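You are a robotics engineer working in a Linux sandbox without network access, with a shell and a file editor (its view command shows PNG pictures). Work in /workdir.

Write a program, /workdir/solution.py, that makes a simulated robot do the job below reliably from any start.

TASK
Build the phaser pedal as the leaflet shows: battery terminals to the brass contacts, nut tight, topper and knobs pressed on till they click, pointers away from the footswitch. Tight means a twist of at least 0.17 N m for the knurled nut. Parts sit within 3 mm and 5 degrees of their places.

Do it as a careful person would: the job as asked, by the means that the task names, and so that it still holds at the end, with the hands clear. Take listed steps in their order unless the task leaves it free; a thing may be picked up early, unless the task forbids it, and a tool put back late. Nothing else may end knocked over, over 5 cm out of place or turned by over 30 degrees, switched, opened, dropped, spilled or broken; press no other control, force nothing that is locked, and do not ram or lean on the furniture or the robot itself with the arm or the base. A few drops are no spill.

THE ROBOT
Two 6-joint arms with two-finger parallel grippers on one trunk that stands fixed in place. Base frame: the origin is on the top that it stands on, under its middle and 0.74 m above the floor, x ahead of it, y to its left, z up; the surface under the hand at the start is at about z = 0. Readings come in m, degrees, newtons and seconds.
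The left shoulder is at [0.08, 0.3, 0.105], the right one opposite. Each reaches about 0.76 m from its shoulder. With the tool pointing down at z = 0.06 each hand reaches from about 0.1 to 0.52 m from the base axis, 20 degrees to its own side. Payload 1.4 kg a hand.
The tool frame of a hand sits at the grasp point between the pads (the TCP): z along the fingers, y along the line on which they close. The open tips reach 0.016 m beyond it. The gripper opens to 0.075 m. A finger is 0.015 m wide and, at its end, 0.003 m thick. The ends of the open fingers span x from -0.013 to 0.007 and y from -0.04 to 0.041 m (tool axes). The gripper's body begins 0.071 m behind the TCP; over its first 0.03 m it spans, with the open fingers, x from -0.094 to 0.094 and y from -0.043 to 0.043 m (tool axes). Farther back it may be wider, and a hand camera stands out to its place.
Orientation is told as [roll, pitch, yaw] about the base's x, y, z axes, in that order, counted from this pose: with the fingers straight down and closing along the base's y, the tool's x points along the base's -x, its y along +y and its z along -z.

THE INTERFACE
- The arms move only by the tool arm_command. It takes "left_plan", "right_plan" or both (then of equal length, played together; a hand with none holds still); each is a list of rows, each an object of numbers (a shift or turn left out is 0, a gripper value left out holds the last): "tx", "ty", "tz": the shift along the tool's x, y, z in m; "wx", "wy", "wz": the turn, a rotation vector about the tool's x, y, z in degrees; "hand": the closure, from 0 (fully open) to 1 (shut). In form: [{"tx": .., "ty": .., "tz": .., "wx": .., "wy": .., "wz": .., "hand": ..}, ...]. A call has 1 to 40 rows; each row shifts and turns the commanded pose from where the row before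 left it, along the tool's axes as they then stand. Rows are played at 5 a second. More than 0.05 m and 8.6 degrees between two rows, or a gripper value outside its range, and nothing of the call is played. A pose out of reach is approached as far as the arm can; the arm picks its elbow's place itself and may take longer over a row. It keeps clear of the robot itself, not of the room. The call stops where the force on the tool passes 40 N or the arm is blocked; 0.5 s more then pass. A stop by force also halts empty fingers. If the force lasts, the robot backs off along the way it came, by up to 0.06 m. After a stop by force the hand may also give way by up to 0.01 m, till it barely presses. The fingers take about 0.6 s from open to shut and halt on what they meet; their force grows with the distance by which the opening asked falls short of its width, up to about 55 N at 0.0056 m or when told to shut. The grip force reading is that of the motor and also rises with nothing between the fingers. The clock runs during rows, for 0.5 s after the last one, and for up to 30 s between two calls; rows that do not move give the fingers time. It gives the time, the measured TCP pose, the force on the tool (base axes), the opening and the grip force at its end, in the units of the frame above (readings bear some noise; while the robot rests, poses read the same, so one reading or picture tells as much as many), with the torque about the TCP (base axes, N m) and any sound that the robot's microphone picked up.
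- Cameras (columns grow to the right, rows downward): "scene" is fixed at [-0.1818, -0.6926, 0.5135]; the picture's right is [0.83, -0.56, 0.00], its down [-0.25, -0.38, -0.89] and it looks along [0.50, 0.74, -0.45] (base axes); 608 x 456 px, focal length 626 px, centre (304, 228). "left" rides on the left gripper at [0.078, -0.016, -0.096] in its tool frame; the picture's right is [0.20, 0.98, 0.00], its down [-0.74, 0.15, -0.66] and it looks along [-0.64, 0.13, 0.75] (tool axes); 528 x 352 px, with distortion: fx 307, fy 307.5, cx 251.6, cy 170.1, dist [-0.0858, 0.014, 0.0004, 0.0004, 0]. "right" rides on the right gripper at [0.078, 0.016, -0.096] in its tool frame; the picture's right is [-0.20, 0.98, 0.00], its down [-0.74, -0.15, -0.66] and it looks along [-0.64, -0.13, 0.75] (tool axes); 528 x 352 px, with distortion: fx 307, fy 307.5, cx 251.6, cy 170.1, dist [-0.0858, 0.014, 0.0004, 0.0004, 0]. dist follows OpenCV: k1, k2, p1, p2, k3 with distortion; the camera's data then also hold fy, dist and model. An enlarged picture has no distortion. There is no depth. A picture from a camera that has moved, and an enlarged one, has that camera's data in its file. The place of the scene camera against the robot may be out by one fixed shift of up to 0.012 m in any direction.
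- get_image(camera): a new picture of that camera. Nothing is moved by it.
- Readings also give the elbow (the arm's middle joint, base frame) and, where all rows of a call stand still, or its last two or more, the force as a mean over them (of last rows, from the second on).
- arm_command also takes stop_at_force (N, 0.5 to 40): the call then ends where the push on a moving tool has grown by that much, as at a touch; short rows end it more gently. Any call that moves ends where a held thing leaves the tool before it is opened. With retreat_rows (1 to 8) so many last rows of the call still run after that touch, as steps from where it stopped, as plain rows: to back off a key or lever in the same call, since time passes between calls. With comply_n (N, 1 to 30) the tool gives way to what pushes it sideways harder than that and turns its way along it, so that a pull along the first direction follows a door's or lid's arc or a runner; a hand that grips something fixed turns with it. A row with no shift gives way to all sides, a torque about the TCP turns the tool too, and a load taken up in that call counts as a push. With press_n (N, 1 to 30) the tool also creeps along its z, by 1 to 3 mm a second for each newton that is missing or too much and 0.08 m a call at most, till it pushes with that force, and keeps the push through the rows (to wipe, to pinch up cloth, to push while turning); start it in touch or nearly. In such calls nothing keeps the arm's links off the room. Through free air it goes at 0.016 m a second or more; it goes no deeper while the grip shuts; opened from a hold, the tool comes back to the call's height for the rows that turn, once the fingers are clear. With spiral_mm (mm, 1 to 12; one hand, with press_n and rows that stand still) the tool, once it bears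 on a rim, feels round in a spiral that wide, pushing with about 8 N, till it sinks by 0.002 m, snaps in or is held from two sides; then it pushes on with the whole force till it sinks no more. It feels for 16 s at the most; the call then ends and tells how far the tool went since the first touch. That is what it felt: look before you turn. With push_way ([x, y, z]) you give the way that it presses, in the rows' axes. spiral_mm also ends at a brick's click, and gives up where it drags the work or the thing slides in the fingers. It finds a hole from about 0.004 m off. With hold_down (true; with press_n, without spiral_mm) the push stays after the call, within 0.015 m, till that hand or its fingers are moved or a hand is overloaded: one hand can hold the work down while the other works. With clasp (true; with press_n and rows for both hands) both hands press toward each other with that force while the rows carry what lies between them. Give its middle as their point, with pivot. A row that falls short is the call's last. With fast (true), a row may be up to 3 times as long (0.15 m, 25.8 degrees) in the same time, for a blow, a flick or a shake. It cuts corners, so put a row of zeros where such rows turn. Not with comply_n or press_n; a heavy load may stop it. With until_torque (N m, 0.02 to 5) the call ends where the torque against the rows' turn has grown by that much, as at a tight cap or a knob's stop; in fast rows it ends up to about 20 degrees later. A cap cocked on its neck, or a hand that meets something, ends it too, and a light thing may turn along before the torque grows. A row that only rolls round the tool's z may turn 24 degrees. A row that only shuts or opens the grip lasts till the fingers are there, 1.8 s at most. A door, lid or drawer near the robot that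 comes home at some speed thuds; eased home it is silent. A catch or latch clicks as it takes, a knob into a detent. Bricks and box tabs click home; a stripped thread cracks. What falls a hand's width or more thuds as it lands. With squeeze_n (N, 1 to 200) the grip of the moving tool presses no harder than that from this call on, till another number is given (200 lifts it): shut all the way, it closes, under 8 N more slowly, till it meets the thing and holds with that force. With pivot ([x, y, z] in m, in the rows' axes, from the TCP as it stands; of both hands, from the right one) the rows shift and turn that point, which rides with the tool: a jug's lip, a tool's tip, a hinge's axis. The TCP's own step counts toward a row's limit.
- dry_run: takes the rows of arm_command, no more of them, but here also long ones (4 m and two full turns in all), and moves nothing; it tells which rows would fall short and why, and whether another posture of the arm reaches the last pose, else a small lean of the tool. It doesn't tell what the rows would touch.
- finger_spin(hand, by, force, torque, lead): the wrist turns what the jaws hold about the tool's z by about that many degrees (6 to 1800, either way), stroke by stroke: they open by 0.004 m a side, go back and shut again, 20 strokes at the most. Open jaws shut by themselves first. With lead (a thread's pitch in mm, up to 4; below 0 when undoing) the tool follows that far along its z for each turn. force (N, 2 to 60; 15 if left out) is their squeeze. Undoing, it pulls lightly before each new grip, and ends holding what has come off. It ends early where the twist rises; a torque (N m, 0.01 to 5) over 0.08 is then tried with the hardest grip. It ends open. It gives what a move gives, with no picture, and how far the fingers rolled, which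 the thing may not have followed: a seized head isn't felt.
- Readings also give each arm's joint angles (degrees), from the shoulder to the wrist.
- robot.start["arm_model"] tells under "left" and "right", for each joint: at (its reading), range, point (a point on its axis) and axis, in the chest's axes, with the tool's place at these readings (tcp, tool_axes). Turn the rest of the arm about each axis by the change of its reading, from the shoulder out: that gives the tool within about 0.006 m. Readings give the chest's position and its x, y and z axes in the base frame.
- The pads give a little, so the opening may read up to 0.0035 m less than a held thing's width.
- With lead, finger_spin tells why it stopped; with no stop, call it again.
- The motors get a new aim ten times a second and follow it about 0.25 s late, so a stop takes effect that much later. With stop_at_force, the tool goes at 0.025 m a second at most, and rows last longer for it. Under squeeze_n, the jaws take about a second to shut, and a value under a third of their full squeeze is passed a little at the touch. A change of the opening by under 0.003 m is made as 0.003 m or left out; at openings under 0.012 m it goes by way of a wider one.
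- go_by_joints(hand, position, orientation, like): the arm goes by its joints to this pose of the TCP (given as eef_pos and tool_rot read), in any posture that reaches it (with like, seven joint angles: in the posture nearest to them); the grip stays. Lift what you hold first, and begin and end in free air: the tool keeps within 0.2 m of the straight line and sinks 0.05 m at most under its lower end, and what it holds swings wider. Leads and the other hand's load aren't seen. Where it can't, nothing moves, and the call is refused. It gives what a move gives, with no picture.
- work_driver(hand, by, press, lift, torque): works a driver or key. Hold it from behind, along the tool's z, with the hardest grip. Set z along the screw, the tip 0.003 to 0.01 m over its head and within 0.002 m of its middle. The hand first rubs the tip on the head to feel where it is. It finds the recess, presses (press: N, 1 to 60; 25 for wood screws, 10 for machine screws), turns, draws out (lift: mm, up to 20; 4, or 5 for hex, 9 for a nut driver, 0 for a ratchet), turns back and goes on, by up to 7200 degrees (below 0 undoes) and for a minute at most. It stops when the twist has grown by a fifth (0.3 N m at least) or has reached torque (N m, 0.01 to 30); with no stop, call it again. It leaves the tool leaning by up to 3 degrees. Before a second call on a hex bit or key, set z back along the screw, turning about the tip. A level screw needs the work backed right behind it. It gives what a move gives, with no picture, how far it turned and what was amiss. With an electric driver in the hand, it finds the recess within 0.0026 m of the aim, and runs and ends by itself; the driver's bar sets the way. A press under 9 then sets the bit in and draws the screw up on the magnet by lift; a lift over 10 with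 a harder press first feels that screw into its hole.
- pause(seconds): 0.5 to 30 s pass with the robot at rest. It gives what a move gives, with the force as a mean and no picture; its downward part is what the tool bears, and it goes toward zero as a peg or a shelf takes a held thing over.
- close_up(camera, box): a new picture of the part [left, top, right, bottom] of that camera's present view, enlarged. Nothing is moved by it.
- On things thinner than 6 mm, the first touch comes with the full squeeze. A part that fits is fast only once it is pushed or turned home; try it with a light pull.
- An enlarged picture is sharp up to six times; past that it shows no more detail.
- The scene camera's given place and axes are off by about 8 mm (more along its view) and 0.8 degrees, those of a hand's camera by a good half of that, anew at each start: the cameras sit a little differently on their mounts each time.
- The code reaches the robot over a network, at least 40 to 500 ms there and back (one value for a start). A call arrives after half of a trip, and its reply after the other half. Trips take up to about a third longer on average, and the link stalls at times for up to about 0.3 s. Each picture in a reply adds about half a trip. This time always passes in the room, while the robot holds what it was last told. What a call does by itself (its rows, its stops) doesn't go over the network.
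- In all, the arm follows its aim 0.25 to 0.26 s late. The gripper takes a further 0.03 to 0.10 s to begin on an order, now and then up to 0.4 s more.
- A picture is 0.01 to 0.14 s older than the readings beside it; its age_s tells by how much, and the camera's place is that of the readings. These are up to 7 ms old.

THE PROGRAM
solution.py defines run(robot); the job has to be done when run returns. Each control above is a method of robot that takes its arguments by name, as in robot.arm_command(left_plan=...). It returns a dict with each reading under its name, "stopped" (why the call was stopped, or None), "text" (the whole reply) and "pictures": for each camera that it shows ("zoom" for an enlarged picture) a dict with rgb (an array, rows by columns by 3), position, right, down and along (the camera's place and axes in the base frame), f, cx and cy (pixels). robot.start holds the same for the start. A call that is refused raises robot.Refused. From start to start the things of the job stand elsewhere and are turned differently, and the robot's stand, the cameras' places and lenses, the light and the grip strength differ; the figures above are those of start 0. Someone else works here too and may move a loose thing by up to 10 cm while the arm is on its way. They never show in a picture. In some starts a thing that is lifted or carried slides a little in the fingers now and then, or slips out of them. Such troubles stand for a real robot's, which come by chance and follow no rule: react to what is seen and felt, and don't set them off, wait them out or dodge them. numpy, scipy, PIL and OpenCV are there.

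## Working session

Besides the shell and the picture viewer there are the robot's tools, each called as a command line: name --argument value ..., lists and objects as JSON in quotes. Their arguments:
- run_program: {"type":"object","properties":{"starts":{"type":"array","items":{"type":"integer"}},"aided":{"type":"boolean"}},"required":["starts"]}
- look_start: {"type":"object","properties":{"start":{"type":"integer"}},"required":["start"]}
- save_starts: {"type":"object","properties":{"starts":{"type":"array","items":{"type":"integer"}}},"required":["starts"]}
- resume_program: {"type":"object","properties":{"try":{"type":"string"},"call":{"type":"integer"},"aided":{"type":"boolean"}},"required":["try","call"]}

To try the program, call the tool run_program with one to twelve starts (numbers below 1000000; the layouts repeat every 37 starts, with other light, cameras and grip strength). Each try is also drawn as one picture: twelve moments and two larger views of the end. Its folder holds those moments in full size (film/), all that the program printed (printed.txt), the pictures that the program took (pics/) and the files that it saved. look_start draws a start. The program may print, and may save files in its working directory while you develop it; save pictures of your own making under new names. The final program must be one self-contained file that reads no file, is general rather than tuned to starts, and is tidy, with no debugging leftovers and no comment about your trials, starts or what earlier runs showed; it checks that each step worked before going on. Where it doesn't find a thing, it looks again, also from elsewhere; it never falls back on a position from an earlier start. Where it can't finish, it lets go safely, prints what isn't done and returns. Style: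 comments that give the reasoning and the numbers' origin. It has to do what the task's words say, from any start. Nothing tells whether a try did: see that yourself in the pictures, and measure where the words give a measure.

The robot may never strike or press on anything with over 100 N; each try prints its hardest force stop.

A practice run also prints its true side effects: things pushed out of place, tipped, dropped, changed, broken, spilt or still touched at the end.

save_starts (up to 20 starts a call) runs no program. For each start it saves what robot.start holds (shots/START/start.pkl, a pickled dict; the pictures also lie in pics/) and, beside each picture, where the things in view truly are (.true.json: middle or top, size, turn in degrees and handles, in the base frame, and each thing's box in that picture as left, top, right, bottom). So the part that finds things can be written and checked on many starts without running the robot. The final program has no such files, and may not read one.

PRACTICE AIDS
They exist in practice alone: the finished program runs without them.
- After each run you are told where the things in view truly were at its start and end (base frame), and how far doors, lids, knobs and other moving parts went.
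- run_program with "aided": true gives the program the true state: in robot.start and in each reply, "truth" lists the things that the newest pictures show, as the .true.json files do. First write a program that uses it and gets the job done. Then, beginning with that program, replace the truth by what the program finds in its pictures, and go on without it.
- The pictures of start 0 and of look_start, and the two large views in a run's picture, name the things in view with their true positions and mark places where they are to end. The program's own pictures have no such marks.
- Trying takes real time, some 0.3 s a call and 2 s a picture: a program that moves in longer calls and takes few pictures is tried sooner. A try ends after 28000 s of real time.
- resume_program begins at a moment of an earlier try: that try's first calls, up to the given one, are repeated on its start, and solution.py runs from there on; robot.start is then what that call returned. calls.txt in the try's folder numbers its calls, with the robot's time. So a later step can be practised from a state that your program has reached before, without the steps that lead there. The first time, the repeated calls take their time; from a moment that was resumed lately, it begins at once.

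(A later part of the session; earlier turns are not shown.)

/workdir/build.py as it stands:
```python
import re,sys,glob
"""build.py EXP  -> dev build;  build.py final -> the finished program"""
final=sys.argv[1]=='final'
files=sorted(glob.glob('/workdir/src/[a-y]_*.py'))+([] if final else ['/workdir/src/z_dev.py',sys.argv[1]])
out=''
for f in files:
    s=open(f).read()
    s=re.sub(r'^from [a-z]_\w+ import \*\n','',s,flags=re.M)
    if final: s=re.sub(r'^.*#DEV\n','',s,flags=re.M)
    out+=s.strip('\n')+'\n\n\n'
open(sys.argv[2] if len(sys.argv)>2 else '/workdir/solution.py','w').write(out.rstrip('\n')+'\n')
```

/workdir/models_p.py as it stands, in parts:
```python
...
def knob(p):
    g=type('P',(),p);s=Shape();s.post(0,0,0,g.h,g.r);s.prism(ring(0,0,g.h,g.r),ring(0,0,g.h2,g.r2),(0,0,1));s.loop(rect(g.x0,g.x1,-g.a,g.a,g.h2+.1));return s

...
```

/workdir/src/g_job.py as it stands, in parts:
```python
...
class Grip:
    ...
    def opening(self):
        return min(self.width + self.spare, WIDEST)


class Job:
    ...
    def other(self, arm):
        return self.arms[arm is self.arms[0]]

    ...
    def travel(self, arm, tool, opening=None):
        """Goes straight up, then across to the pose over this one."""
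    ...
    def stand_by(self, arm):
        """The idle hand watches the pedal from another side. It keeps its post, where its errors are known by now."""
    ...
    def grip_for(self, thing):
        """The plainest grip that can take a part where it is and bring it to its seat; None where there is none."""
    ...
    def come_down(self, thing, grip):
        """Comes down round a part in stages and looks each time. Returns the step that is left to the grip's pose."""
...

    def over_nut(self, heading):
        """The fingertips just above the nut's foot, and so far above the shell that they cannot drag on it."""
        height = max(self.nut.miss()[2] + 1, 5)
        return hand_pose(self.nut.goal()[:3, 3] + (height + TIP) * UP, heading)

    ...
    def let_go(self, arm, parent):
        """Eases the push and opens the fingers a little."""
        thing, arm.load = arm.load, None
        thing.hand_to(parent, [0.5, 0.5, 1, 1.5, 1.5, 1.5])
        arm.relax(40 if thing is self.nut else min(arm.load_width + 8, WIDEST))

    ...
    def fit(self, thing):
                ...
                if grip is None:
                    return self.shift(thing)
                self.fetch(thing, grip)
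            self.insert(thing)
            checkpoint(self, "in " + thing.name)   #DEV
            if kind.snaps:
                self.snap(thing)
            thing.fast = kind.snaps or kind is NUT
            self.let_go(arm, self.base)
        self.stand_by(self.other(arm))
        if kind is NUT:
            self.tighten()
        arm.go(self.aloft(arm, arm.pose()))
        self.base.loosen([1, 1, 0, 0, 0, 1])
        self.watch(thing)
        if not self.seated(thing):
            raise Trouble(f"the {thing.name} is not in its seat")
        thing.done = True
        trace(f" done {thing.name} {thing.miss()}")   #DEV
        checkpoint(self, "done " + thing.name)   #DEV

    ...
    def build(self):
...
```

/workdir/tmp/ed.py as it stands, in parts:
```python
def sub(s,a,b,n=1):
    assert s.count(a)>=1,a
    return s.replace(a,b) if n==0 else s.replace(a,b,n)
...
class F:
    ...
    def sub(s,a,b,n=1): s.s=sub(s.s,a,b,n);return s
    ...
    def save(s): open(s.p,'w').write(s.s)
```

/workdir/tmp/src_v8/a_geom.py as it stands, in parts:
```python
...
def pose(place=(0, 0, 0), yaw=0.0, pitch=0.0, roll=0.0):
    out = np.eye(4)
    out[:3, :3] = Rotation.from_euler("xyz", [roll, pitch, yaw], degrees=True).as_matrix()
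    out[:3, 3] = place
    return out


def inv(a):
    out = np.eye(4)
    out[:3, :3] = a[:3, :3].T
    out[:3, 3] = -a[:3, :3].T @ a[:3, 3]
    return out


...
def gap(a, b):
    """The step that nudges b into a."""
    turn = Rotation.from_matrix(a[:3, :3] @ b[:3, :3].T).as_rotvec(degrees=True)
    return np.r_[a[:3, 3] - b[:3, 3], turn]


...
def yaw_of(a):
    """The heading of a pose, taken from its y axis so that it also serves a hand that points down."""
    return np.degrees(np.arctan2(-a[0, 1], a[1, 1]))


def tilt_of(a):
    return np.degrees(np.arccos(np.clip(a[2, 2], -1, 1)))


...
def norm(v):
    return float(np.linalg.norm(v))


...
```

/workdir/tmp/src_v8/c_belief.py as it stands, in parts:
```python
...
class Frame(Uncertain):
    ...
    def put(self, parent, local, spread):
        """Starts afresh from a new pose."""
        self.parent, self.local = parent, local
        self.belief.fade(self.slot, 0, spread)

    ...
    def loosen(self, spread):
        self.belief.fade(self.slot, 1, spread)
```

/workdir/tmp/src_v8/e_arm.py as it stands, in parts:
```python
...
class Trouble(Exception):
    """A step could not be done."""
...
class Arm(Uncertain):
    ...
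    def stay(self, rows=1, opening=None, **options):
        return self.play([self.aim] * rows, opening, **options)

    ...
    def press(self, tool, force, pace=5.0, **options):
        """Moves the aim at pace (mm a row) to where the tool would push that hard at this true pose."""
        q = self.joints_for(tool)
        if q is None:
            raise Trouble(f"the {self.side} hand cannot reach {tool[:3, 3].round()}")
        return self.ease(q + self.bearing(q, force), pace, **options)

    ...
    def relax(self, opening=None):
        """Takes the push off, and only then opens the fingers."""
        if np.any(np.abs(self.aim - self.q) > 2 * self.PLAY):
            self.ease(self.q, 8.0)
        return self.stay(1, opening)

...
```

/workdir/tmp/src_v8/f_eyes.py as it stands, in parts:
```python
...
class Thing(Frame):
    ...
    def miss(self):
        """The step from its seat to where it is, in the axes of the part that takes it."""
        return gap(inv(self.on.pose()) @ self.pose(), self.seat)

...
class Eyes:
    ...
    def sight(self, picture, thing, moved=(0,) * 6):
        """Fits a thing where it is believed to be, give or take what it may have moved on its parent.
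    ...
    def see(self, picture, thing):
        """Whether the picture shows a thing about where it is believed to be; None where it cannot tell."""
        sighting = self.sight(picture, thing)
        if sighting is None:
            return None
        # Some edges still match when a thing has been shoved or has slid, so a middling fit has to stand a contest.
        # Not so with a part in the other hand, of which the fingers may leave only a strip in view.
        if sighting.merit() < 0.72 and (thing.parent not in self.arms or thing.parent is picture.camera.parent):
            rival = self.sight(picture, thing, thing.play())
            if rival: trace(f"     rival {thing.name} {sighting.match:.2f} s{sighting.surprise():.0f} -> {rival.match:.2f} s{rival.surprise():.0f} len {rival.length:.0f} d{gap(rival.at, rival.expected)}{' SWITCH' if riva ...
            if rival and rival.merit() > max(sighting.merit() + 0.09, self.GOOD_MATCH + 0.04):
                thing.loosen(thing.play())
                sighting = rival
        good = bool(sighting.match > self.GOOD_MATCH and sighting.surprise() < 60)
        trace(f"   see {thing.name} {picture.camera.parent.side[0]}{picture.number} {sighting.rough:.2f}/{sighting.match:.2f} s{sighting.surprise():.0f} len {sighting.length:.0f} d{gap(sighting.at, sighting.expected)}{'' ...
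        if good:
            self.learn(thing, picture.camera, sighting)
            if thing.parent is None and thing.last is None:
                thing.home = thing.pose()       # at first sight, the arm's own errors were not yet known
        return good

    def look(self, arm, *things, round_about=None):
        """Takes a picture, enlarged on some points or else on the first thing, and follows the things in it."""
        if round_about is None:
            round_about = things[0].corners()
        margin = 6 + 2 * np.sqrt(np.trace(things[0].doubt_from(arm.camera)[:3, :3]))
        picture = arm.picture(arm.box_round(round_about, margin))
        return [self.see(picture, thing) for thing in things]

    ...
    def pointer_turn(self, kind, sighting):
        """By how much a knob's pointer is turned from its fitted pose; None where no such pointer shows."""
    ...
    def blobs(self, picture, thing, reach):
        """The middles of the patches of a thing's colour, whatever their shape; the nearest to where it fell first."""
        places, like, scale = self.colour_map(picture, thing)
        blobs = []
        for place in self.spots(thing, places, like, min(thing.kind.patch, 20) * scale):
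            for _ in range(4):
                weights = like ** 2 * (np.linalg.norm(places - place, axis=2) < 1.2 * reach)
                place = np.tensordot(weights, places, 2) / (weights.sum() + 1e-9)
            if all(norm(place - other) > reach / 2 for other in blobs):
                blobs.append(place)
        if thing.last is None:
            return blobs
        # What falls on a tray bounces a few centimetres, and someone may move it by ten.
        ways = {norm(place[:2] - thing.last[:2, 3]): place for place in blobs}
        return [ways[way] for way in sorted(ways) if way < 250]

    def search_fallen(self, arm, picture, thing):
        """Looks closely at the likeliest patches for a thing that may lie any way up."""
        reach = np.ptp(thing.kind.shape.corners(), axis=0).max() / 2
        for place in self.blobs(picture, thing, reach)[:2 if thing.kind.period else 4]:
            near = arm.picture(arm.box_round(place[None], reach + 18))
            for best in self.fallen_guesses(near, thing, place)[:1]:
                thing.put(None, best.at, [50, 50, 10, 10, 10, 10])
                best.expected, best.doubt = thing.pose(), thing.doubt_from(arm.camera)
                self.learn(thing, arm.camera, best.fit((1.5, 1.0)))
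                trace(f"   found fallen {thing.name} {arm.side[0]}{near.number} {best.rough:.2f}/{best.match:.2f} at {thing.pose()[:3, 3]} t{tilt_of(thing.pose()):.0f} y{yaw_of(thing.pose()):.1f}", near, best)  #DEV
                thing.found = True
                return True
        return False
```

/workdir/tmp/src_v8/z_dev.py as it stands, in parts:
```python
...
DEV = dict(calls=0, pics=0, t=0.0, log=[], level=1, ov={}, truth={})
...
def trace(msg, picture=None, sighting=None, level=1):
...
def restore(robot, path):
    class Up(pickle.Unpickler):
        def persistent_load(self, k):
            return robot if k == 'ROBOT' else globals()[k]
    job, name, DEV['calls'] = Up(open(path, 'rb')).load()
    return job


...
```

```bash
cd /workdir && grep -n "TROUBLE\|shift \|arm_command.*\(reach\|leant\|stopped\)\|found fallen\|fall short" runs/044_start61/trace.txt | sed -n '/DROP circuit/,$p' | cut -c1-250 | head -50; echo; n=$(grep -n " done black" runs/044_start65/trace.txt | head -1 | cut -d: -f1); tail -n +$n runs/044_start65/trace.txt | grep "cream\|TROUBLE\|done" | cut -c1-160 | head -20
```

```text
478:398 440.4   TROUBLE DROP circuit board [-16.  -6.]
488:409 448.9    found fallen circuit board l143 0.39/0.77 at [108.01 183.1   23.01] t137 y46.0
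496:419 464.9   shift circuit board by left w68 leans 25 -25 landing 100
503:424 468.5   TROUBLE the circuit board or its neighbour is no longer where it was
510:432 481.2    dry left hand would fall short: row 4 (row 4: the arm would meet the robot's body; short by 0.004 m and 2.0 degrees; no clear posture reaches the last pose from here; it does with the tool turned by [-5.0, 14.0, -2.0] degrees about t
511:433 481.2    dry left hand would fall short: row 4 (row 4: the arm would meet the robot's body; short by 0.004 m and 2.0 degrees; no clear posture reaches the last pose from here; it does with the tool turned by [-5.0, 14.0, -2.0] degrees about t
521:439 486.7    found fallen circuit board l150 0.40/0.72 at [106.47 182.45  26.54] t144 y-130.4
529:449 504.2   shift circuit board by left w68 leans 29 -25 landing 100
536:454 507.5   TROUBLE the circuit board or its neighbour is no longer where it was
543:462 519.1    dry left hand would fall short: row 4 (row 4: the arm would meet the robot's body; short by 0.003 m and 1.0 degrees; no clear posture reaches the last pose from here; it does with the tool turned by [-5.0, 14.0, -2.0] degrees about t
544:463 519.1    dry left hand would fall short: row 4 (row 4: the arm would meet the robot's body; short by 0.003 m and 1.0 degrees; no clear posture reaches the last pose from here; it does with the tool turned by [-5.0, 14.0, -2.0] degrees about t
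549:467 524.5    found fallen circuit board l155 0.39/0.71 at [105.55 182.55  26.87] t144 y49.6
557:477 542.2   shift circuit board by left w68 leans 29 -25 landing 100
564:481 545.4   TROUBLE the circuit board is no longer where it was
568:486 550.1    dry left hand would fall short: row 5 (row 5: the arm would meet the robot's body; short by 0.006 m and 0.0 degrees; no clear posture reaches the last pose from here; it does with the tool turned by [7.0, 13.0, -1.0] degrees about th
569:487 550.1    dry left hand would fall short: row 5 (row 5: the arm would meet the robot's body; short by 0.006 m and 0.0 degrees; no clear posture reaches the last pose from here; it does with the tool turned by [7.0, 13.0, -1.0] degrees about th
573:491 553.0       arm_command  F[1.6 0.4 0.3] M[-0.05  0.01 -0.01] w75.0 None | left hand out of reach, approached as far as the arm can: row 8 (row 8: the arm would meet the robot's body; short by 0.018 m and 1.0 degrees)
574:491 553.0   TROUBLE the left hand was held up on its way
578:496 556.7    dry left hand would fall short: row 5 (row 5: the arm would meet the robot's body; short by 0.004 m and 0.0 degrees; no clear posture reaches the last pose from here; it does with the tool turned by [-5.0, 14.0, -2.0] degrees about t
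579:497 556.7    dry left hand would fall short: row 5 (row 5: the arm would meet the robot's body; short by 0.004 m and 0.0 degrees; no clear posture reaches the last pose from here; it does with the tool turned by [-5.0, 14.0, -2.0] degrees about t
583:501 559.6       arm_command  F[ 2.7  1.1 -0.1] M[-0.02  0.01 -0.06] w75.0 None | left hand out of reach, approached as far as the arm can: row 8 (row 8: the arm would meet the robot's body; short by 0.012 m and 1.0 degrees)
584:501 559.6   TROUBLE the left hand was held up on its way
588:506 563.4    dry left hand would fall short: row 5 (row 5: the arm would meet the robot's body; short by 0.005 m and 0.0 degrees; no clear posture reaches the last pose from here; it does with the tool turned by [7.0, 13.0, -2.0] degrees about th
589:507 563.4    dry left hand would fall short: row 5 (row 5: the arm would meet the robot's body; short by 0.005 m and 0.0 degrees; no clear posture reaches the last pose from here; it does with the tool turned by [7.0, 13.0, -2.0] degrees about th
593:511 566.2       arm_command  F[1.1 1.  0.6] M[-0.02 -0.01 -0.03] w75.0 None | left hand out of reach, approached as far as the arm can: row 8 (row 8: the arm would meet the robot's body; short by 0.017 m and 1.0 degrees)
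594:511 566.2   TROUBLE the left hand was held up on its way
601:519 569.9    dry left hand would fall short: row 4 (row 4: the arm would meet the robot's body; short by 0.008 m and 4.0 degrees; no clear posture reaches the last pose from here; it does with the tool turned by [-4.0, 14.0, -2.0] degrees about t
602:520 569.9    dry left hand would fall short: row 4 (row 4: the arm would meet the robot's body; short by 0.008 m and 4.0 degrees; no clear posture reaches the last pose from here; it does with the tool turned by [-4.0, 14.0, -2.0] degrees about t
609:525 575.3    found fallen circuit board l160 0.38/0.83 at [105.46 186.19  29.67] t132 y-128.0
614:533 593.0    dry left hand would fall short: row 2, 3 (row 2: the arm would meet the robot's body; short by 0.067 m and 20.0 degrees; no clear posture reaches the last pose from here; it does with the tool turned by [29.0, -7.0, -4.0] degrees abo
615:534 593.0    dry left hand would fall short: row 4, 5 (row 4: the arm would meet the robot's body; short by 0.033 m and 14.0 degrees; no clear posture reaches the last pose from here; it does with the tool turned by [29.0, -7.0, -4.0] degrees abo
616:535 593.0    dry left hand would fall short: row 2, 3 (row 2: the arm would meet the robot's body; short by 0.067 m and 20.0 degrees; no clear posture reaches the last pose from here; it does with the tool turned by [29.0, -7.0, -4.0] degrees abo
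617:536 593.0    dry left hand would fall short: row 4, 5 (row 4: the arm would meet the robot's body; short by 0.033 m and 14.0 degrees; no clear posture reaches the last pose from here; it does with the tool turned by [29.0, -7.0, -4.0] degrees abo
618:537 593.0    dry left hand would fall short: row 2, 3 (row 2: the arm would meet the robot's body; short by 0.075 m and 22.0 degrees; no clear posture reaches the last pose from here)
619:538 593.0    dry left hand would fall short: row 4, 5 (row 4: the arm would meet the robot's body; short by 0.038 m and 16.0 degrees; no clear posture reaches the last pose from here)
620:539 593.0    dry left hand would fall short: row 2, 3 (row 2: the arm would meet the robot's body; short by 0.075 m and 22.0 degrees; no clear posture reaches the last pose from here)
621:540 593.0    dry left hand would fall short: row 4, 5 (row 4: the arm would meet the robot's body; short by 0.038 m and 16.0 degrees; no clear posture reaches the last pose from here)
622:540 593.0   TROUBLE no hand can take the circuit board as it lies
626:545 596.9    dry left hand would fall short: row 5 (row 5: the arm would meet the robot's body; short by 0.005 m and 0.0 degrees; no clear posture reaches the last pose from here; it does with the tool turned by [7.0, 13.0, -2.0] degrees about th
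627:546 596.9    dry left hand would fall short: row 5 (row 5: the arm would meet the robot's body; short by 0.004 m and 0.0 degrees; no clear posture reaches the last pose from here; it does with the tool turned by [7.0, 13.0, -2.0] degrees about th
631:550 599.7       arm_command  F[1.6 0.6 1.5] M[-0.02  0.02 -0.03] w75.0 None | left hand out of reach, approached as far as the arm can: row 8 (row 8: the arm would meet the robot's body; short by 0.014 m and 1.0 degrees)
632:550 599.7   TROUBLE the left hand was held up on its way
639:558 603.4    dry left hand would fall short: row 4 (row 4: the arm would meet the robot's body; short by 0.008 m and 3.0 degrees; no clear posture reaches the last pose from here; it does with the tool turned by [-5.0, 14.0, -2.0] degrees about t
640:559 603.4    dry left hand would fall short: row 4 (row 4: the arm would meet the robot's body; short by 0.008 m and 3.0 degrees; no clear posture reaches the last pose from here; it does with the tool turned by [-5.0, 14.0, -2.0] degrees about t
645:563 608.8    found fallen circuit board l162 0.42/0.72 at [105.37 181.98  25.15] t141 y-130.0
653:573 625.9   shift circuit board by left w68 leans 27 -25 landing 100
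660:577 629.1   TROUBLE the circuit board is no longer where it was
664:582 634.2    dry left hand would fall short: row 5 (row 5: the arm would meet the robot's body; short by 0.005 m and 0.0 degrees; no clear posture reaches the last pose from here; it does with the tool turned by [7.0, 13.0, -2.0] degrees about th
665:583 634.2    dry left hand would fall short: row 5 (row 5: the arm would meet the robot's body; short by 0.005 m and 0.0 degrees; no clear posture reaches the last pose from here; it does with the tool turned by [7.0, 13.0, -2.0] degrees about th
669:587 637.0       arm_command  F[-0.2  0.3 -1.1] M[-0.08 -0.04  0.04] w75.0 None | left hand out of reach, approached as far as the arm can: row 8 (row 8: the arm would meet the robot's body; short by 0.016 m and 1.0 degrees)

701 848.3  done black knob [-0.07 -0.04 -0.17  0.69 -0.08 -0.37]
701 848.3 CHECKPOINT done black knob at call 701
735 887.1  done red knob [-0.02 -0.84 -0.18  0.09 -0.22 -0.18]
735 887.1 CHECKPOINT done red knob at call 735
```

```bash
cd /workdir && grep "cream" runs/044_start65/trace.txt | tail -5 | cut -c1-170; n=$(grep -n " done red" runs/044_start65/trace.txt | head -1 | cut -d: -f1); tail -n +$n runs/044_start65/trace.txt | grep -v "dry every" | cut -c1-120 | head -24; cat tmp/mz.py; ls runs/044_start65/pics | tail -130 | head -5
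```

```text
389 449.0    found cream knob r146 0.54/0.78 at [ 260.89 -238.82    6.  ] -0.8
412 477.4      rival cream knob 0.27 s3 -> 0.26 s1 len 147 d[ 1.15  1.1  -0.5   0.07  0.01 -3.49]
412 477.4    see cream knob r152 0.08/0.27 s3 len 148 d[-0.69  0.95  1.83  0.06  0.01 -0.1 ] FAILED
413 477.4      rival cream knob 0.07 s0 -> 0.08 s0 len 148 d[-0.95  1.58  0.26  0.    0.    0.03]
413 477.4    see cream knob r153 0.01/0.07 s0 len 148 d[-0.2   0.19  0.32 -0.    0.   -0.  ] FAILED
735 887.1  done red knob [-0.02 -0.84 -0.18  0.09 -0.22 -0.18]
735 887.1 CHECKPOINT done red knob at call 735
747 901.1    fingers right 0.79 s7 [ 1.   -1.01  4.65 -0.39  0.17 -0.54]
750 905.7    fingers right 0.79 s5 [ 0.99 -0.97  4.65 -0.39  0.17 -0.52]
750 905.7    see base r289 0.23/0.67 s3 len 145 d[ 2.72 -0.76 -0.39 -0.02 -0.23 -0.08]
753 912.7    fingers right 0.78 s4 [ 1.   -0.99  4.68 -0.4   0.16 -0.53]
756 916.9    fingers right 0.82 s5 [ 1.02 -1.    4.67 -0.4   0.15 -0.53]
759 920.9    fingers right 0.81 s7 [ 1.03 -0.99  4.66 -0.4   0.15 -0.52]
759 920.9    see base r292 0.24/0.52 s41 len 201 d[ 0.47  0.42  0.46  0.14 -0.2   3.  ] FAILED
766 933.7    fingers right 0.82 s3 [ 1.04 -1.    4.66 -0.41  0.15 -0.52]
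773 945.8    fingers right 0.77 s8 [ 1.04 -1.02  4.66 -0.41  0.15 -0.53]
773 945.8    see base r302 0.26/0.75 s3 len 203 d[ 1.01  0.87 -0.73 -0.02  0.25 -0.07]
780 957.8    fingers right 0.77 s3 [ 1.05 -1.    4.67 -0.41  0.14 -0.52]
787 968.6    fingers right 0.80 s0 [ 1.05 -1.    4.67 -0.41  0.14 -0.52]
787 968.6    see base r312 0.23/0.82 s1 len 166 d[-0.64  1.24 -0.28  0.03  0.04  0.08]
794 979.9    fingers right 0.79 s5 [ 1.06 -1.    4.68 -0.41  0.14 -0.52]
801 993.4    fingers right 0.79 s4 [ 1.06 -0.98  4.69 -0.41  0.14 -0.51]
808 1004.8    fingers right 0.74 s9 [ 1.07 -1.    4.68 -0.41  0.14 -0.52]
815 1018.5    fingers right 0.80 s4 [ 1.07 -0.98  4.68 -0.41  0.14 -0.51]
815 1018.5    see base r332 0.25/0.78 s4 len 175 d[-0.51  1.7  -0.9   0.1   0.09 -0.19]
826 1037.3    fingers left 0.79 s7 [-0.04  3.26  5.53  0.1   0.68  0.37]
829 1041.2    fingers left 0.75 s10 [-0.03  3.25  5.52  0.11  0.67  0.36]
829 1041.2    see base l338 0.27/0.81 s5 len 218 d[-1.15 -2.    0.3  -0.37 -0.05 -0.35]
836 1052.3    fingers left 0.76 s2 [-0.03  3.25  5.52  0.11  0.68  0.36]
"""mz.py RUN n,n,.. [cols]: plain montage of zoom pictures by call number"""
import sys,cv2,numpy as np
d='/workdir/runs/'+sys.argv[1]+'/pics/';cols=int(sys.argv[3]) if len(sys.argv)>3 else 3;ims=[]
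for k in sys.argv[2].split(','):
    im=cv2.imread(d+'%03d_zoom.png'%int(k));im=cv2.resize(im,(480,320));im=np.clip(255*(im/255.)**0.7,0,255).astype('u1')[::-1,::-1].copy()
    cv2.putText(im,k,(5,18),0,0.55,(0,255,255),1);ims.append(im)
while len(ims)%cols: ims.append(ims[0]*0)
cv2.imwrite('/workdir/tmp/a.png',np.vstack([np.hstack(ims[i:i+cols]) for i in range(0,len(ims),cols)]))
823_zoom.json
823_zoom.png
824_zoom.json
824_zoom.png
825_zoom.json
```

```bash
cd /workdir/tmp && python3 mz.py 044_start65 759,760,761,762,763,766,767,768,769,780,781,782 4
```

```text
[ WARN:0@0.036] global loadsave.cpp:275 findDecoder imread_('/workdir/runs/044_start65/pics/762_zoom.png'): can't open/read file: check file path/integrity
Traceback (most recent call last):
  File "/workdir/tmp/mz.py", line 5, in <module>
    im=cv2.imread(d+'%03d_zoom.png'%int(k));im=cv2.resize(im,(480,320));im=np.clip(255*(im/255.)**0.7,0,255).astype('u1')[::-1,::-1].copy()
                                               ~~~~~~~~~~^^^^^^^^^^^^^^
cv2.error: OpenCV(4.12.0) /io/opencv/modules/imgproc/src/resize.cpp:4208: error: (-215:Assertion failed) !ssize.empty() in function 'resize'
```

View /workdir/tmp/a.png

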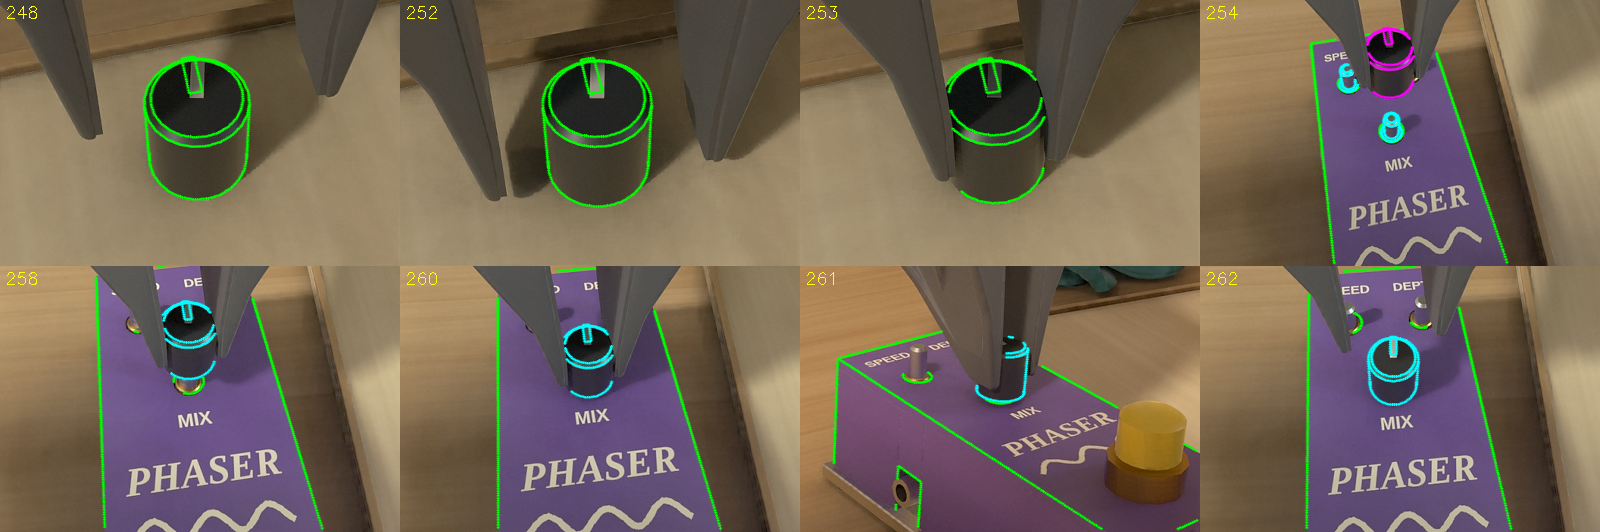

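```bash
cd /workdir/tmp && L=$(ls ../runs/044_start65/pics/*zoom.png | xargs -n1 basename | cut -d_ -f1 | awk '$1>=759 && $1<=799' | head -20 | tr '\n' ',' | sed 's/,$//'); echo $L; python3 mz.py 044_start65 $L 5; python3 -c "
import cv2;a=cv2.imread('a.png');cv2.imwrite('a.png',cv2.resize(a,None,fx=0.7,fy=0.7,interpolation=cv2.INTER_AREA))"
```

```text
759,760,761,763,765,767,770,771,773,774,776,777,782,783,789,790,791,792
```

View /workdir/tmp/a.png

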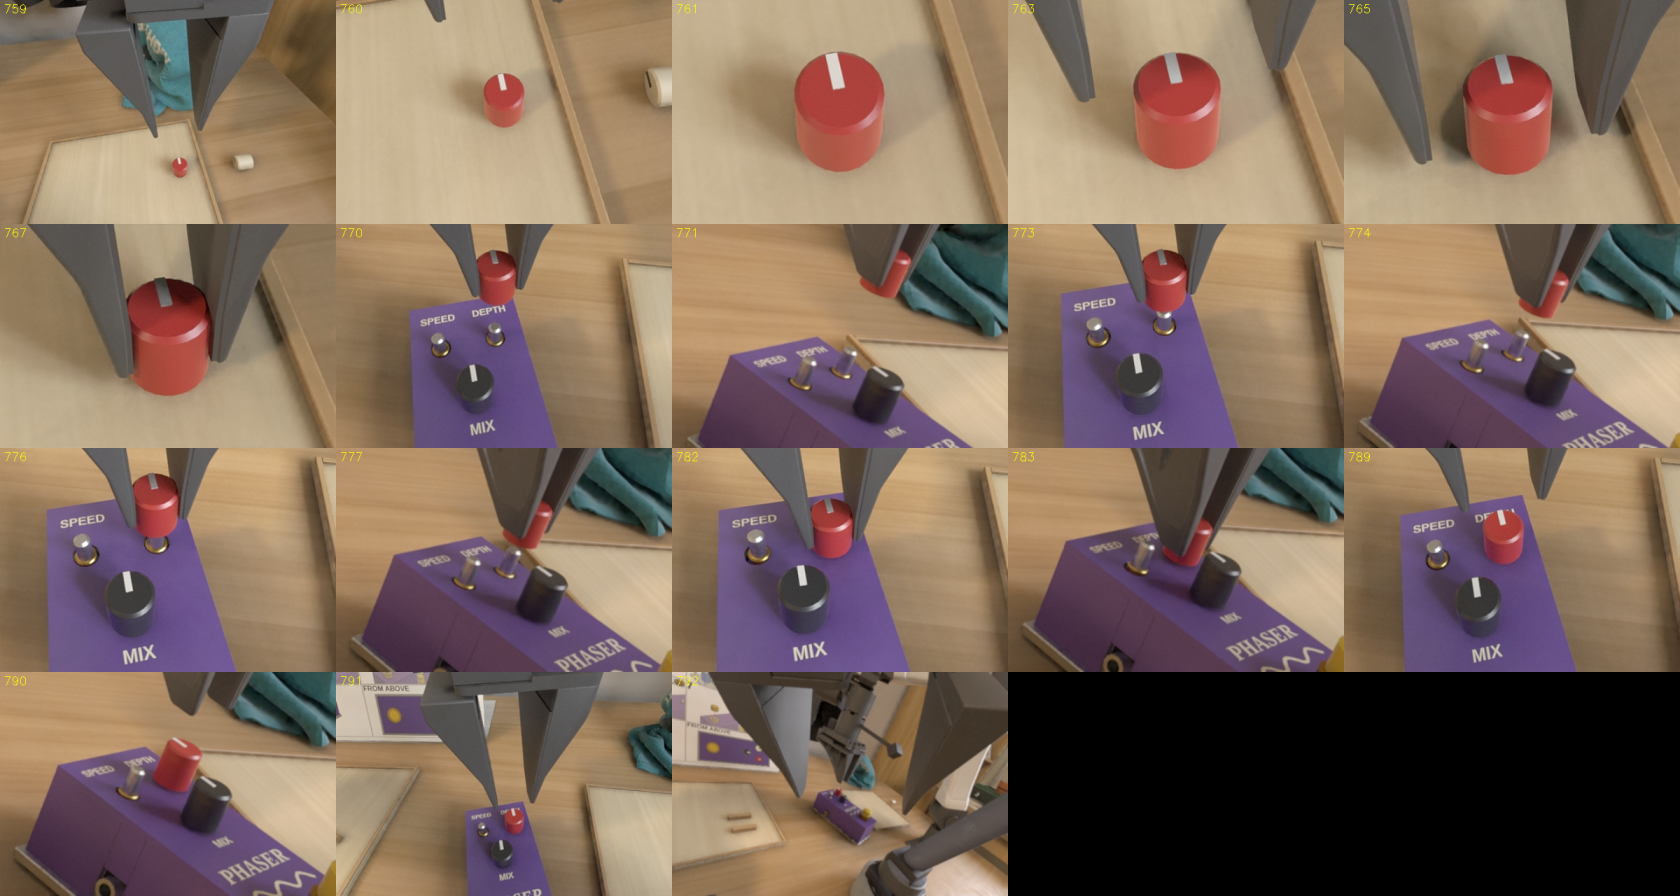

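```bash
cd /workdir/tmp && python3 - <<'E'
from ed import *
F('f').sub('''                thing.loosen(thing.play())
                sighting = rival
''','''                thing.loosen(thing.play())
                sighting = rival
        if thing.kind.pointer and thing.parent not in self.arms and tilt_of(thing.pose()) < 20:
            sighting = self.follow_pointer(picture, thing, sighting)
''').sub('''    def look(self, arm, *things, round_about=None):''','''    def follow_pointer(self, picture, knob, sighting):
        """A knob that has been nudged round looks the same but for its pointer. Returns the better of two fits."""
        turn, before, play = self.pointer_turn(knob.kind, sighting), knob.local, (0, 0, 0, 0, 0, 8)
        if turn is None or abs(yaw_of(turn)) < 3:
            return sighting
        knob.local = before @ turn
        rival = self.sight(picture, knob, play)
        if rival: trace(f"     pointer {knob.name} {yaw_of(turn):.1f} {sighting.match:.2f} -> {rival.match:.2f} d{gap(rival.at, rival.expected)}{' TURNED' if rival.match > sighting.match + 0.03 else ''}")  #DEV
        # The pointer makes up a tenth of the outline; a finger's shadow may pass for it, but has not its edges.
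        if rival and rival.match > sighting.match + 0.03:
            knob.loosen(play)
            return rival
        knob.local = before
        return sighting

    def look(self, arm, *things, round_about=None):''').sub('''        """The middles of the patches of a thing's colour, whatever their shape; the nearest to where it fell first."""''','''        """The middles of the patches of a thing's colour, whatever their shape.
        The nearest to where it fell and the plainest take turns."""''').sub('''        ways = {norm(place[:2] - thing.last[:2, 3]): place for place in blobs}
        return [ways[way] for way in sorted(ways) if way < 250]
''','''        ways = [norm(place[:2] - thing.last[:2, 3]) for place in blobs]
        near = [k for k in np.argsort(ways) if ways[k] < 250]
        return [blobs[k] for k in dict.fromkeys(np.ravel([near, sorted(near)], "F"))]
''').sub('[:2 if thing.kind.period else 4]','[:3 if thing.kind.period else 6]').save()
F('g').sub('''    def over_nut(self, heading):''','''    def true_up(self, knob):
        """Takes a knob that has clicked on askew, and turns it with its pot till the pointer is right."""
        arm, grip = knob.arm, self.grip_for(knob)
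        if grip is None:
            raise Trouble(f"there is no room to turn the {knob.name}")
        self.travel(arm, knob.pose() @ grip.tool, grip.opening())
        self.come_down(knob, grip)
        try:
            arm.stay(opening=0, squeeze_n=knob.kind.squeeze)
            turn = pose(yaw=-knob.miss()[5])
            arm.press(knob.pose() @ turn @ inv(knob.pose()) @ arm.pose(), 5, pace=3)
            knob.put(self.base, knob.local @ turn, [0.3, 0.3, 0.3, 0.5, 0.5, 3])
        finally:
            arm.relax(grip.width + 8)

    def over_nut(self, heading):''').sub('''            self.let_go(arm, self.base)
        self.stand_by(self.other(arm))
''','''            self.let_go(arm, self.base)
        elif kind.pointer and abs(thing.miss()[5]) > 2:
            self.true_up(thing)
        self.stand_by(self.other(arm))
''').save()
E
cd /workdir; grep -n "def come_down" -A22 src/g_job.py | head -5; cat > tmp/exk.py <<'E'
def main(robot):
    job = restore(robot, '/workdir/runs/044_start57/ck674.pkl')
    job.survey = lambda: None
    try:
        job.build()
    except Exception as e:
        print(traceback.format_exc())
    print([(p.name, p.done) for p in job.parts[6:]])
E
python3 build.py tmp/exk.py
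```

```text
297:    def come_down(self, thing, grip):
298-        """Comes down round a part in stages and looks each time. Returns the step that is left to the grip's pose."""
299-        arm = grip.arm
300-        for _ in range(8):
301-            if self.eyes.look(arm, thing)[0] is False:
```

resume_program --try "044_start57" --call 674

```text
start 57: the program ran to its end; ended at 808 s after 15 calls; force stops 0; side effects: none; picture: runs/046_start57/film.png
truly, at the start (base frame, m): pedal base middle [0.249, -0.037, 0.034], turned -86.0 degrees; pedal jack middle [0.23, 0.281, 0.016], turned -90.0 degrees; pedal jack middle [0.285, 0.281, 0.016], turned -90.0 degrees; block battery middle [0.348, 0.24, 0.015], turned -90.0 degrees; phaser circuit board middle [0.25, 0.21, 0.032], turned -90.0 degrees; pedal shell middle [0.299, -0.153, 0.027], turned -95.0 degrees; knurled nut middle [0.234, -0.205, 0.011], turned -5.0 degrees; footswitch topper middle [0.26, -0.252, 0.013], turned -5.0 degrees; pointer knob middle [0.294, -0.21, 0.015], turned -95.0 degrees; pointer knob middle [0.32, -0.257, 0.015], turned -95.0 degrees; pointer knob middle [0.354, -0.216, 0.015], turned -95.0 degrees; teal band t-shirt middle [0.513, -0.271, 0.032], its own corners (two of the hem, then the upper outer ends) [[0.434, -0.275, 0.001], [0.506, -0.267, 0.001], [0.562, -0.369, 0.001], [0.458, -0.194, 0.001]], the middle of its top edge [0.597, -0.293, 0.005], 21% lying open; pedal electronics board middle [0.29, 0.24, 0.008], turned -90.0 degrees; pedal leaflet middle [0.587, 0.309, 0.133], turned -93.0 degrees; pedal hardware board middle [0.296, -0.193, 0.005], turned -95.0 degrees
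truly, at the end (base frame, m): pedal base middle [0.249, -0.037, 0.034], turned -87.0 degrees; pedal jack middle [0.276, -0.017, 0.017], turned 93.0 degrees; phaser circuit board middle [0.281, -0.035, 0.044], turned -86.0 degrees; pedal shell middle [0.249, -0.037, 0.028], turned -87.0 degrees; knurled nut middle [0.2, -0.04, 0.053], turned -22.0 degrees; footswitch topper middle [0.2, -0.04, 0.066], turned 4.0 degrees; pointer knob middle [0.282, -0.264, 0.014], turned 0.0 degrees; pointer knob middle [0.32, -0.257, 0.015], turned -95.0 degrees; pointer knob middle [0.268, -0.036, 0.059], turned -87.0 degrees; pedal hardware board middle [0.296, -0.193, 0.005], turned -95.0 degrees; pedal electronics board middle [0.29, 0.24, 0.008], turned -90.0 degrees; teal band t-shirt middle [0.513, -0.271, 0.032], its own corners (two of the hem, then the upper outer ends) [[0.434, -0.275, 0.001], [0.506, -0.267, 0.001], [0.562, -0.369, 0.001], [0.458, -0.194, 0.001]], the middle of its top edge [0.597, -0.293, 0.005], 21% lying open
Traceback (most recent call last):
  File "solution.py", line 2140, in main
    job.build()
    ~~~~~~~~~^^
  File "solution.py", line 2005, in build
    self.fit(part)
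    ~~~~~~~~^^^^^^
  File "solution.py", line 1985, in fit
    checkpoint(self, "done " + thing.name)   #DEV
    ~~~~~~~~~~^^^^^^^^^^^^^^^^^^^^^^^^^^^^
  File "solution.py", line 2094, in checkpoint
    Pk(f).dump((job, name, DEV['calls']))
    ~~~~~~~~~~^^^^^^^^^^^^^^^^^^^^^^^^^^^
AttributeError: Can't get local object 'main.<locals>.<lambda>'

[('topper', True), ('black knob', True), ('red knob', False), ('cream knob', False)]
real 15.124828100204468 cpu 1.094320666
```

```bash
cd /workdir; cat > tmp/exk.py <<'E'
def main(robot):
    late = robot.start['time_s'] > 800
    job = restore(robot, '/workdir/runs/044_start65/ck735.pkl' if late else '/workdir/runs/044_start57/ck619.pkl')
    Job.survey = lambda self: None
    try:
        job.build()
    except Exception as e:
        print(traceback.format_exc())
    print([(p.name, p.done) for p in job.parts[6:]])
E
python3 build.py tmp/exk.py
```

```text
(no output)
```

resume_program --try "044_start57" --call 619

```text
start 57: the program ran to its end; ended at 1003 s after 240 calls; force stops 0; side effects: none; picture: runs/047_start57/film.png
truly, at the start (base frame, m): pedal base middle [0.249, -0.037, 0.034], turned -86.0 degrees; pedal jack middle [0.23, 0.281, 0.016], turned -90.0 degrees; pedal jack middle [0.285, 0.281, 0.016], turned -90.0 degrees; block battery middle [0.348, 0.24, 0.015], turned -90.0 degrees; phaser circuit board middle [0.25, 0.21, 0.032], turned -90.0 degrees; pedal shell middle [0.299, -0.153, 0.027], turned -95.0 degrees; knurled nut middle [0.234, -0.205, 0.011], turned -5.0 degrees; footswitch topper middle [0.26, -0.252, 0.013], turned -5.0 degrees; pointer knob middle [0.294, -0.21, 0.015], turned -95.0 degrees; pointer knob middle [0.32, -0.257, 0.015], turned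 -95.0 degrees; pointer knob middle [0.354, -0.216, 0.015], turned -95.0 degrees; teal band t-shirt middle [0.513, -0.271, 0.032], its own corners (two of the hem, then the upper outer ends) [[0.434, -0.275, 0.001], [0.506, -0.267, 0.001], [0.562, -0.369, 0.001], [0.458, -0.194, 0.001]], the middle of its top edge [0.597, -0.293, 0.005], 21% lying open; pedal electronics board middle [0.29, 0.24, 0.008], turned -90.0 degrees; pedal leaflet middle [0.587, 0.309, 0.133], turned -93.0 degrees; pedal hardware board middle [0.296, -0.193, 0.005], turned -95.0 degrees
truly, at the end (base frame, m): pedal base middle [0.249, -0.037, 0.034], turned -87.0 degrees; pedal jack middle [0.276, -0.017, 0.017], turned 93.0 degrees; block battery middle [0.23, -0.038, 0.016], turned -87.0 degrees; pedal shell middle [0.249, -0.037, 0.028], turned -87.0 degrees; knurled nut middle [0.2, -0.04, 0.053], turned -22.0 degrees; footswitch topper middle [0.2, -0.04, 0.066], turned 4.0 degrees; pointer knob middle [0.294, -0.02, 0.059], turned -86.0 degrees; pointer knob middle [0.295, -0.048, 0.059], turned -87.0 degrees; pointer knob middle [0.268, -0.036, 0.059], turned -87.0 degrees; pedal hardware board middle [0.296, -0.193, 0.005], turned -95.0 degrees; pedal electronics board middle [0.29, 0.24, 0.008], turned -90.0 degrees; teal band t-shirt middle [0.513, -0.271, 0.032], its own corners (two of the hem, then the upper outer ends) [[0.434, -0.275, 0.001], [0.506, -0.267, 0.001], [0.562, -0.369, 0.001], [0.458, -0.194, 0.001]], the middle of its top edge [0.597, -0.293, 0.005], 21% lying open; pedal leaflet middle [0.587, 0.309, 0.133], turned -93.0 degrees
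truly, parts that move: heated propagator warmth selector turns from 0 (shut) to 150 (open) degrees: 0 at the start, 0 to 0 on the way, 0 at the end; heated propagator lamp switch turns from 0 (shut) to 48 (open) degrees: -0 at the start, -0 to -0 on the way, -0 at the end
[('topper', True), ('black knob', True), ('red knob', True), ('cream knob', True)]
real 553.919825553894 cpu 34.285095589
```

resume_program --try "044_start65" --call 735

```text
start 65: the program ran to its end; ended at 1760 s after 559 calls; force stops 0; side effects: none; picture: runs/048_start65/film.png
truly, at the start (base frame, m): pedal base middle [0.194, -0.048, 0.034], turned -71.0 degrees; pedal jack middle [0.18, 0.232, 0.016], turned -85.0 degrees; pedal jack middle [0.234, 0.236, 0.016], turned -85.0 degrees; block battery middle [0.301, 0.201, 0.015], turned -85.0 degrees; phaser circuit board middle [0.205, 0.163, 0.032], turned -85.0 degrees; pedal shell middle [0.245, -0.184, 0.027], turned -91.0 degrees; footswitch topper middle [0.214, -0.285, 0.013], turned -1.0 degrees; pointer knob middle [0.244, -0.242, 0.015], turned -91.0 degrees; pointer knob middle [0.274, -0.286, 0.015], turned -91.0 degrees; pointer knob middle [0.304, -0.242, 0.015], turned -91.0 degrees; teal band t-shirt middle [0.463, -0.321, 0.032], its own corners (two of the hem, then the upper outer ends) [[0.384, -0.325, 0.001], [0.456, -0.317, 0.001], [0.512, -0.419, 0.001], [0.408, -0.244, 0.001]], the middle of its top edge [0.547, -0.343, 0.005], 21% lying open; pedal leaflet middle [0.509, 0.251, 0.133], turned -85.0 degrees; pedal hardware board middle [0.245, -0.224, 0.005], turned -91.0 degrees; pedal electronics board middle [0.243, 0.196, 0.008], turned -85.0 degrees; kitchen scale tare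 button middle [0.144, 0.645, 0.159], slid to -0.0 (shut 0.0, open 0.002); kitchen scale middle [0.23, 0.7, 0.149], turned -90.0 degrees
truly, at the end (base frame, m): pedal base middle [0.194, -0.048, 0.034], turned -71.0 degrees; pedal shell middle [0.194, -0.048, 0.028], turned -71.0 degrees; pointer knob middle [0.268, -0.357, 0.008], turned 175.0 degrees; pedal hardware board middle [0.244, -0.223, 0.005], turned -90.0 degrees; pedal electronics board middle [0.243, 0.196, 0.008], turned -85.0 degrees; teal band t-shirt middle [0.463, -0.321, 0.032], its own corners (two of the hem, then the upper outer ends) [[0.384, -0.325, 0.001], [0.456, -0.317, 0.001], [0.512, -0.419, 0.001], [0.408, -0.244, 0.001]], the middle of its top edge [0.547, -0.343, 0.005], 21% lying open; pedal leaflet middle [0.509, 0.251, 0.133], turned -85.0 degrees; kitchen scale middle [0.23, 0.7, 0.149], turned -90.0 degrees; toaster browning dial middle [0.372, 0.7, 0.178], turned to 100.0 degrees (shut 0.0, open 250.0)
truly, parts that move: kitchen scale tare button slides from 0 (shut) to 2 (open) mm: -0 at the start, -0 to -0 on the way, -0 at the end; heated propagator lamp switch turns from 0 (shut) to 48 (open) degrees: -0 at the start, -0 to -0 on the way, -0 at the end; toaster browning dial turns from 0 (shut) to 250 (open) degrees: 100 at the start, 100 to 100 on the way, 100 at the end
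Trying again: the cream knob or its neighbour is no longer where it was.
Trying again: the cream knob or its neighbour is no longer where it was.
Trying again: the cream knob or its neighbour is no longer where it was.
Trying again: no hand can take the cream knob as it lies.
Trying again: no hand can take the cream knob as it lies.
Trying again: no hand can take the cream knob as it lies.
Trying again: no hand can take the cream knob as it lies.
Trying again: no hand can take the cream knob as it lies.
Trying again: no hand can take the cream knob as it lies.
Trying again: no hand can take the cream knob as it lies.
Trying again: no hand can take the cream knob as it lies.
Trying again: no hand can take the cream knob as it lies.
Trying again: no hand can take the cream knob as it lies.
Trying again: no hand can take the cream knob as it lies.
Trying again: no hand can take the cream knob as it lies.
Trying again: no hand can take the cream knob as it lies.
Trying again: no hand can take the cream knob as it lies.
Trying again: no hand can take the cream knob as it lies.
Trying again: no hand can take the cream knob as it lies.
Trying again: no hand can take the cream knob as it lies.
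[('topper', True), ('black knob', True), ('red knob', True), ('cream knob', False)]
real 1125.4515583515167 cpu 321.382865662
```

```bash
cd /workdir; grep -h "pointer\|done\|shift\|found" runs/047_start57/trace.txt | cut -c1-170 | head -24; echo; grep -v "dry every\|fingers\|see base\|CHECK" runs/048_start65/trace.txt | cut -c1-200 | head -50
```

```text
623 744.8      pointer black knob -8.9 0.80 -> 0.80 d[-1.77 -1.52 -0.27 -0.07  0.11 -5.14]
625 744.8      pointer black knob -11.7 0.67 -> 0.79 d[-0.42  0.16  0.47 -0.21  0.28 -0.8 ] TURNED
658 779.7      pointer black knob -5.1 0.79 -> 0.80 d[-0.09  0.13  0.41  0.32 -0.09  1.19]
658 779.7  done black knob [ 0.05 -0.13 -0.28 -0.06 -0.23 -0.13]
658 779.7 CHECKPOINT done black knob at call 658
723 840.9      pointer red knob -4.3 0.82 -> 0.82 d[-0.34  0.11  0.54  0.03 -0.13  1.52]
723 840.9  done red knob [ 0.9  -0.13 -0.26  0.27  0.26 -0.34]
723 840.9 CHECKPOINT done red knob at call 723
759 887.2    found fallen cream knob r72 0.37/0.76 at [ 279.37 -258.61   13.59] t90 y-90.4
769 903.4   shift cream knob by right w16 leans 35 -35 landing 20
799 939.3    found fallen cream knob r80 0.29/0.78 at [ 309.06 -258.98    4.7 ] t1 y101.4
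859 1001.8      pointer cream knob -3.6 0.83 -> 0.83 d[-0.36  0.28  0.68 -0.06  0.06  1.5 ]
859 1001.8  done cream knob [ 0.26 -0.03 -0.21  0.32  0.24  0.13]
859 1001.8 CHECKPOINT done cream knob at call 859

773 938.2    found fallen cream knob r19 0.19/0.76 at [ 332.57 -279.29   57.08] t131 y-171.3
783 960.8   shift cream knob by right w16 leans 22 20 landing 100
786 964.4      rival cream knob 0.57 s5 -> 0.58 s11 len 98 d[-10.23   7.97   9.75  19.12  -1.08  15.87]
786 964.4    see cream knob r20 0.38/0.57 s5 len 99 d[-6.36  6.16  6.03  2.43 -0.22  2.05] FAILED
787 964.4      rival cream knob 0.56 s6 -> 0.56 s5 len 100 d[-8.53  6.26  8.08  6.05 -0.92  5.43]
787 964.4    see cream knob r21 0.35/0.56 s6 len 100 d[-8.48  6.02  8.04 -0.27 -0.83 -0.38] FAILED
793 964.4   TROUBLE the cream knob or its neighbour is no longer where it was
806 986.1    found fallen cream knob r31 0.13/0.70 at [ 347.22 -281.17   44.26] t127 y172.2
816 1003.7   shift cream knob by right w16 leans 17 20 landing 100
819 1007.3      rival cream knob 0.49 s2 -> 0.50 s0 len 82 d[ 2.86 -0.79 -2.02  0.48 -0.2   0.19]
819 1007.3    see cream knob r32 0.29/0.49 s2 len 81 d[ 3.67 -1.04 -2.95  0.01 -0.24 -0.14] FAILED
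820 1007.3      rival cream knob 0.52 s4 -> 0.52 s1 len 102 d[ 1.71 -0.86  0.15 -0.22  0.42 -0.17]
820 1007.3    see cream knob r33 0.29/0.52 s4 len 102 d[ 1.78 -0.99  0.04 -0.82  0.37 -0.61] FAILED
822 1007.3    found fallen cream knob r35 0.46/0.75 at [ 323.15 -165.85   24.58] t54 y-7.4
822 1007.3   TROUBLE the cream knob or its neighbour is no longer where it was
832 1023.7   shift cream knob by right w16 leans 4 -35 landing 15
835 1028.5      rival cream knob 0.41 s6 -> 0.32 s3 len 102 d[ 3.58  5.28 -0.86  5.56 -0.44  6.95]
835 1028.5    see cream knob r36 0.22/0.41 s6 len 102 d[ 4.78  4.4  -3.81 -2.7  -0.64 -2.12] FAILED
836 1028.5      rival cream knob 0.28 s4 -> 0.27 s0 len 101 d[ 2.97  0.28  0.43 -0.19 -0.09  0.44]
836 1028.5    see cream knob r37 0.19/0.28 s4 len 101 d[ 4.05  2.38 -1.77  0.95 -0.35  0.59] FAILED
838 1028.5    found fallen cream knob r39 0.43/0.80 at [422.87  32.19  32.39] t105 y-57.9
838 1028.5   TROUBLE the cream knob or its neighbour is no longer where it was
845 1045.7   TROUBLE no hand can take the cream knob as it lies
871 1085.2    found fallen cream knob r55 0.58/0.75 at [457.21  44.75  15.5 ] t75 y117.9
878 1098.4   TROUBLE no hand can take the cream knob as it lies
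900 1130.6    found fallen cream knob r67 0.60/0.77 at [460.63  47.81  13.37] t76 y118.7
907 1143.7   TROUBLE no hand can take the cream knob as it lies
929 1175.7    found fallen cream knob r79 0.59/0.76 at [465.77  53.68   8.21] t75 y117.7
936 1188.9   TROUBLE no hand can take the cream knob as it lies
957 1219.5    found fallen cream knob r90 0.60/0.77 at [470.01  54.34   6.71] t75 y117.7
964 1232.7   TROUBLE no hand can take the cream knob as it lies
985 1263.9    found fallen cream knob r101 0.58/0.76 at [456.12  44.65  16.66] t76 y118.1
992 1277.1   TROUBLE no hand can take the cream knob as it lies
1014 1310.4    found fallen cream knob r113 0.57/0.72 at [468.39  53.8    7.36] t75 y117.7
1021 1323.7   TROUBLE no hand can take the cream knob as it lies
1041 1352.9    found fallen cream knob r123 0.60/0.77 at [470.68  57.77   3.27] t76 y119.1
1048 1365.9   TROUBLE no hand can take the cream knob as it lies
1069 1396.9    found fallen cream knob r134 0.57/0.74 at [453.8   42.59  17.81] t75 y117.9
1076 1410.1   TROUBLE no hand can take the cream knob as it lies
1099 1445.1    found fallen cream knob r147 0.57/0.72 at [463.68  52.27   9.95] t75 y117.6
1106 1458.4   TROUBLE no hand can take the cream knob as it lies
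1127 1489.2    found fallen cream knob r158 0.42/0.66 at [477.11  60.23   1.06] t75 y115.1
1134 1502.6   TROUBLE no hand can take the cream knob as it lies
1154 1532.3    found fallen cream knob r168 0.55/0.73 at [472.66  57.43   3.98] t74 y117.5
1161 1545.5   TROUBLE no hand can take the cream knob as it lies
1177 1559.4    found fallen cream knob r176 0.47/0.68 at [371.99 280.46  14.48] t36 y-11.1
1184 1584.6   TROUBLE no hand can take the cream knob as it lies
1204 1617.7    found fallen cream knob r186 0.57/0.73 at [465.53  52.16  10.14] t75 y117.5
1211 1630.7   TROUBLE no hand can take the cream knob as it lies
1233 1662.7    found fallen cream knob r198 0.62/0.82 at [459.6   47.65  14.18] t77 y119.0
```

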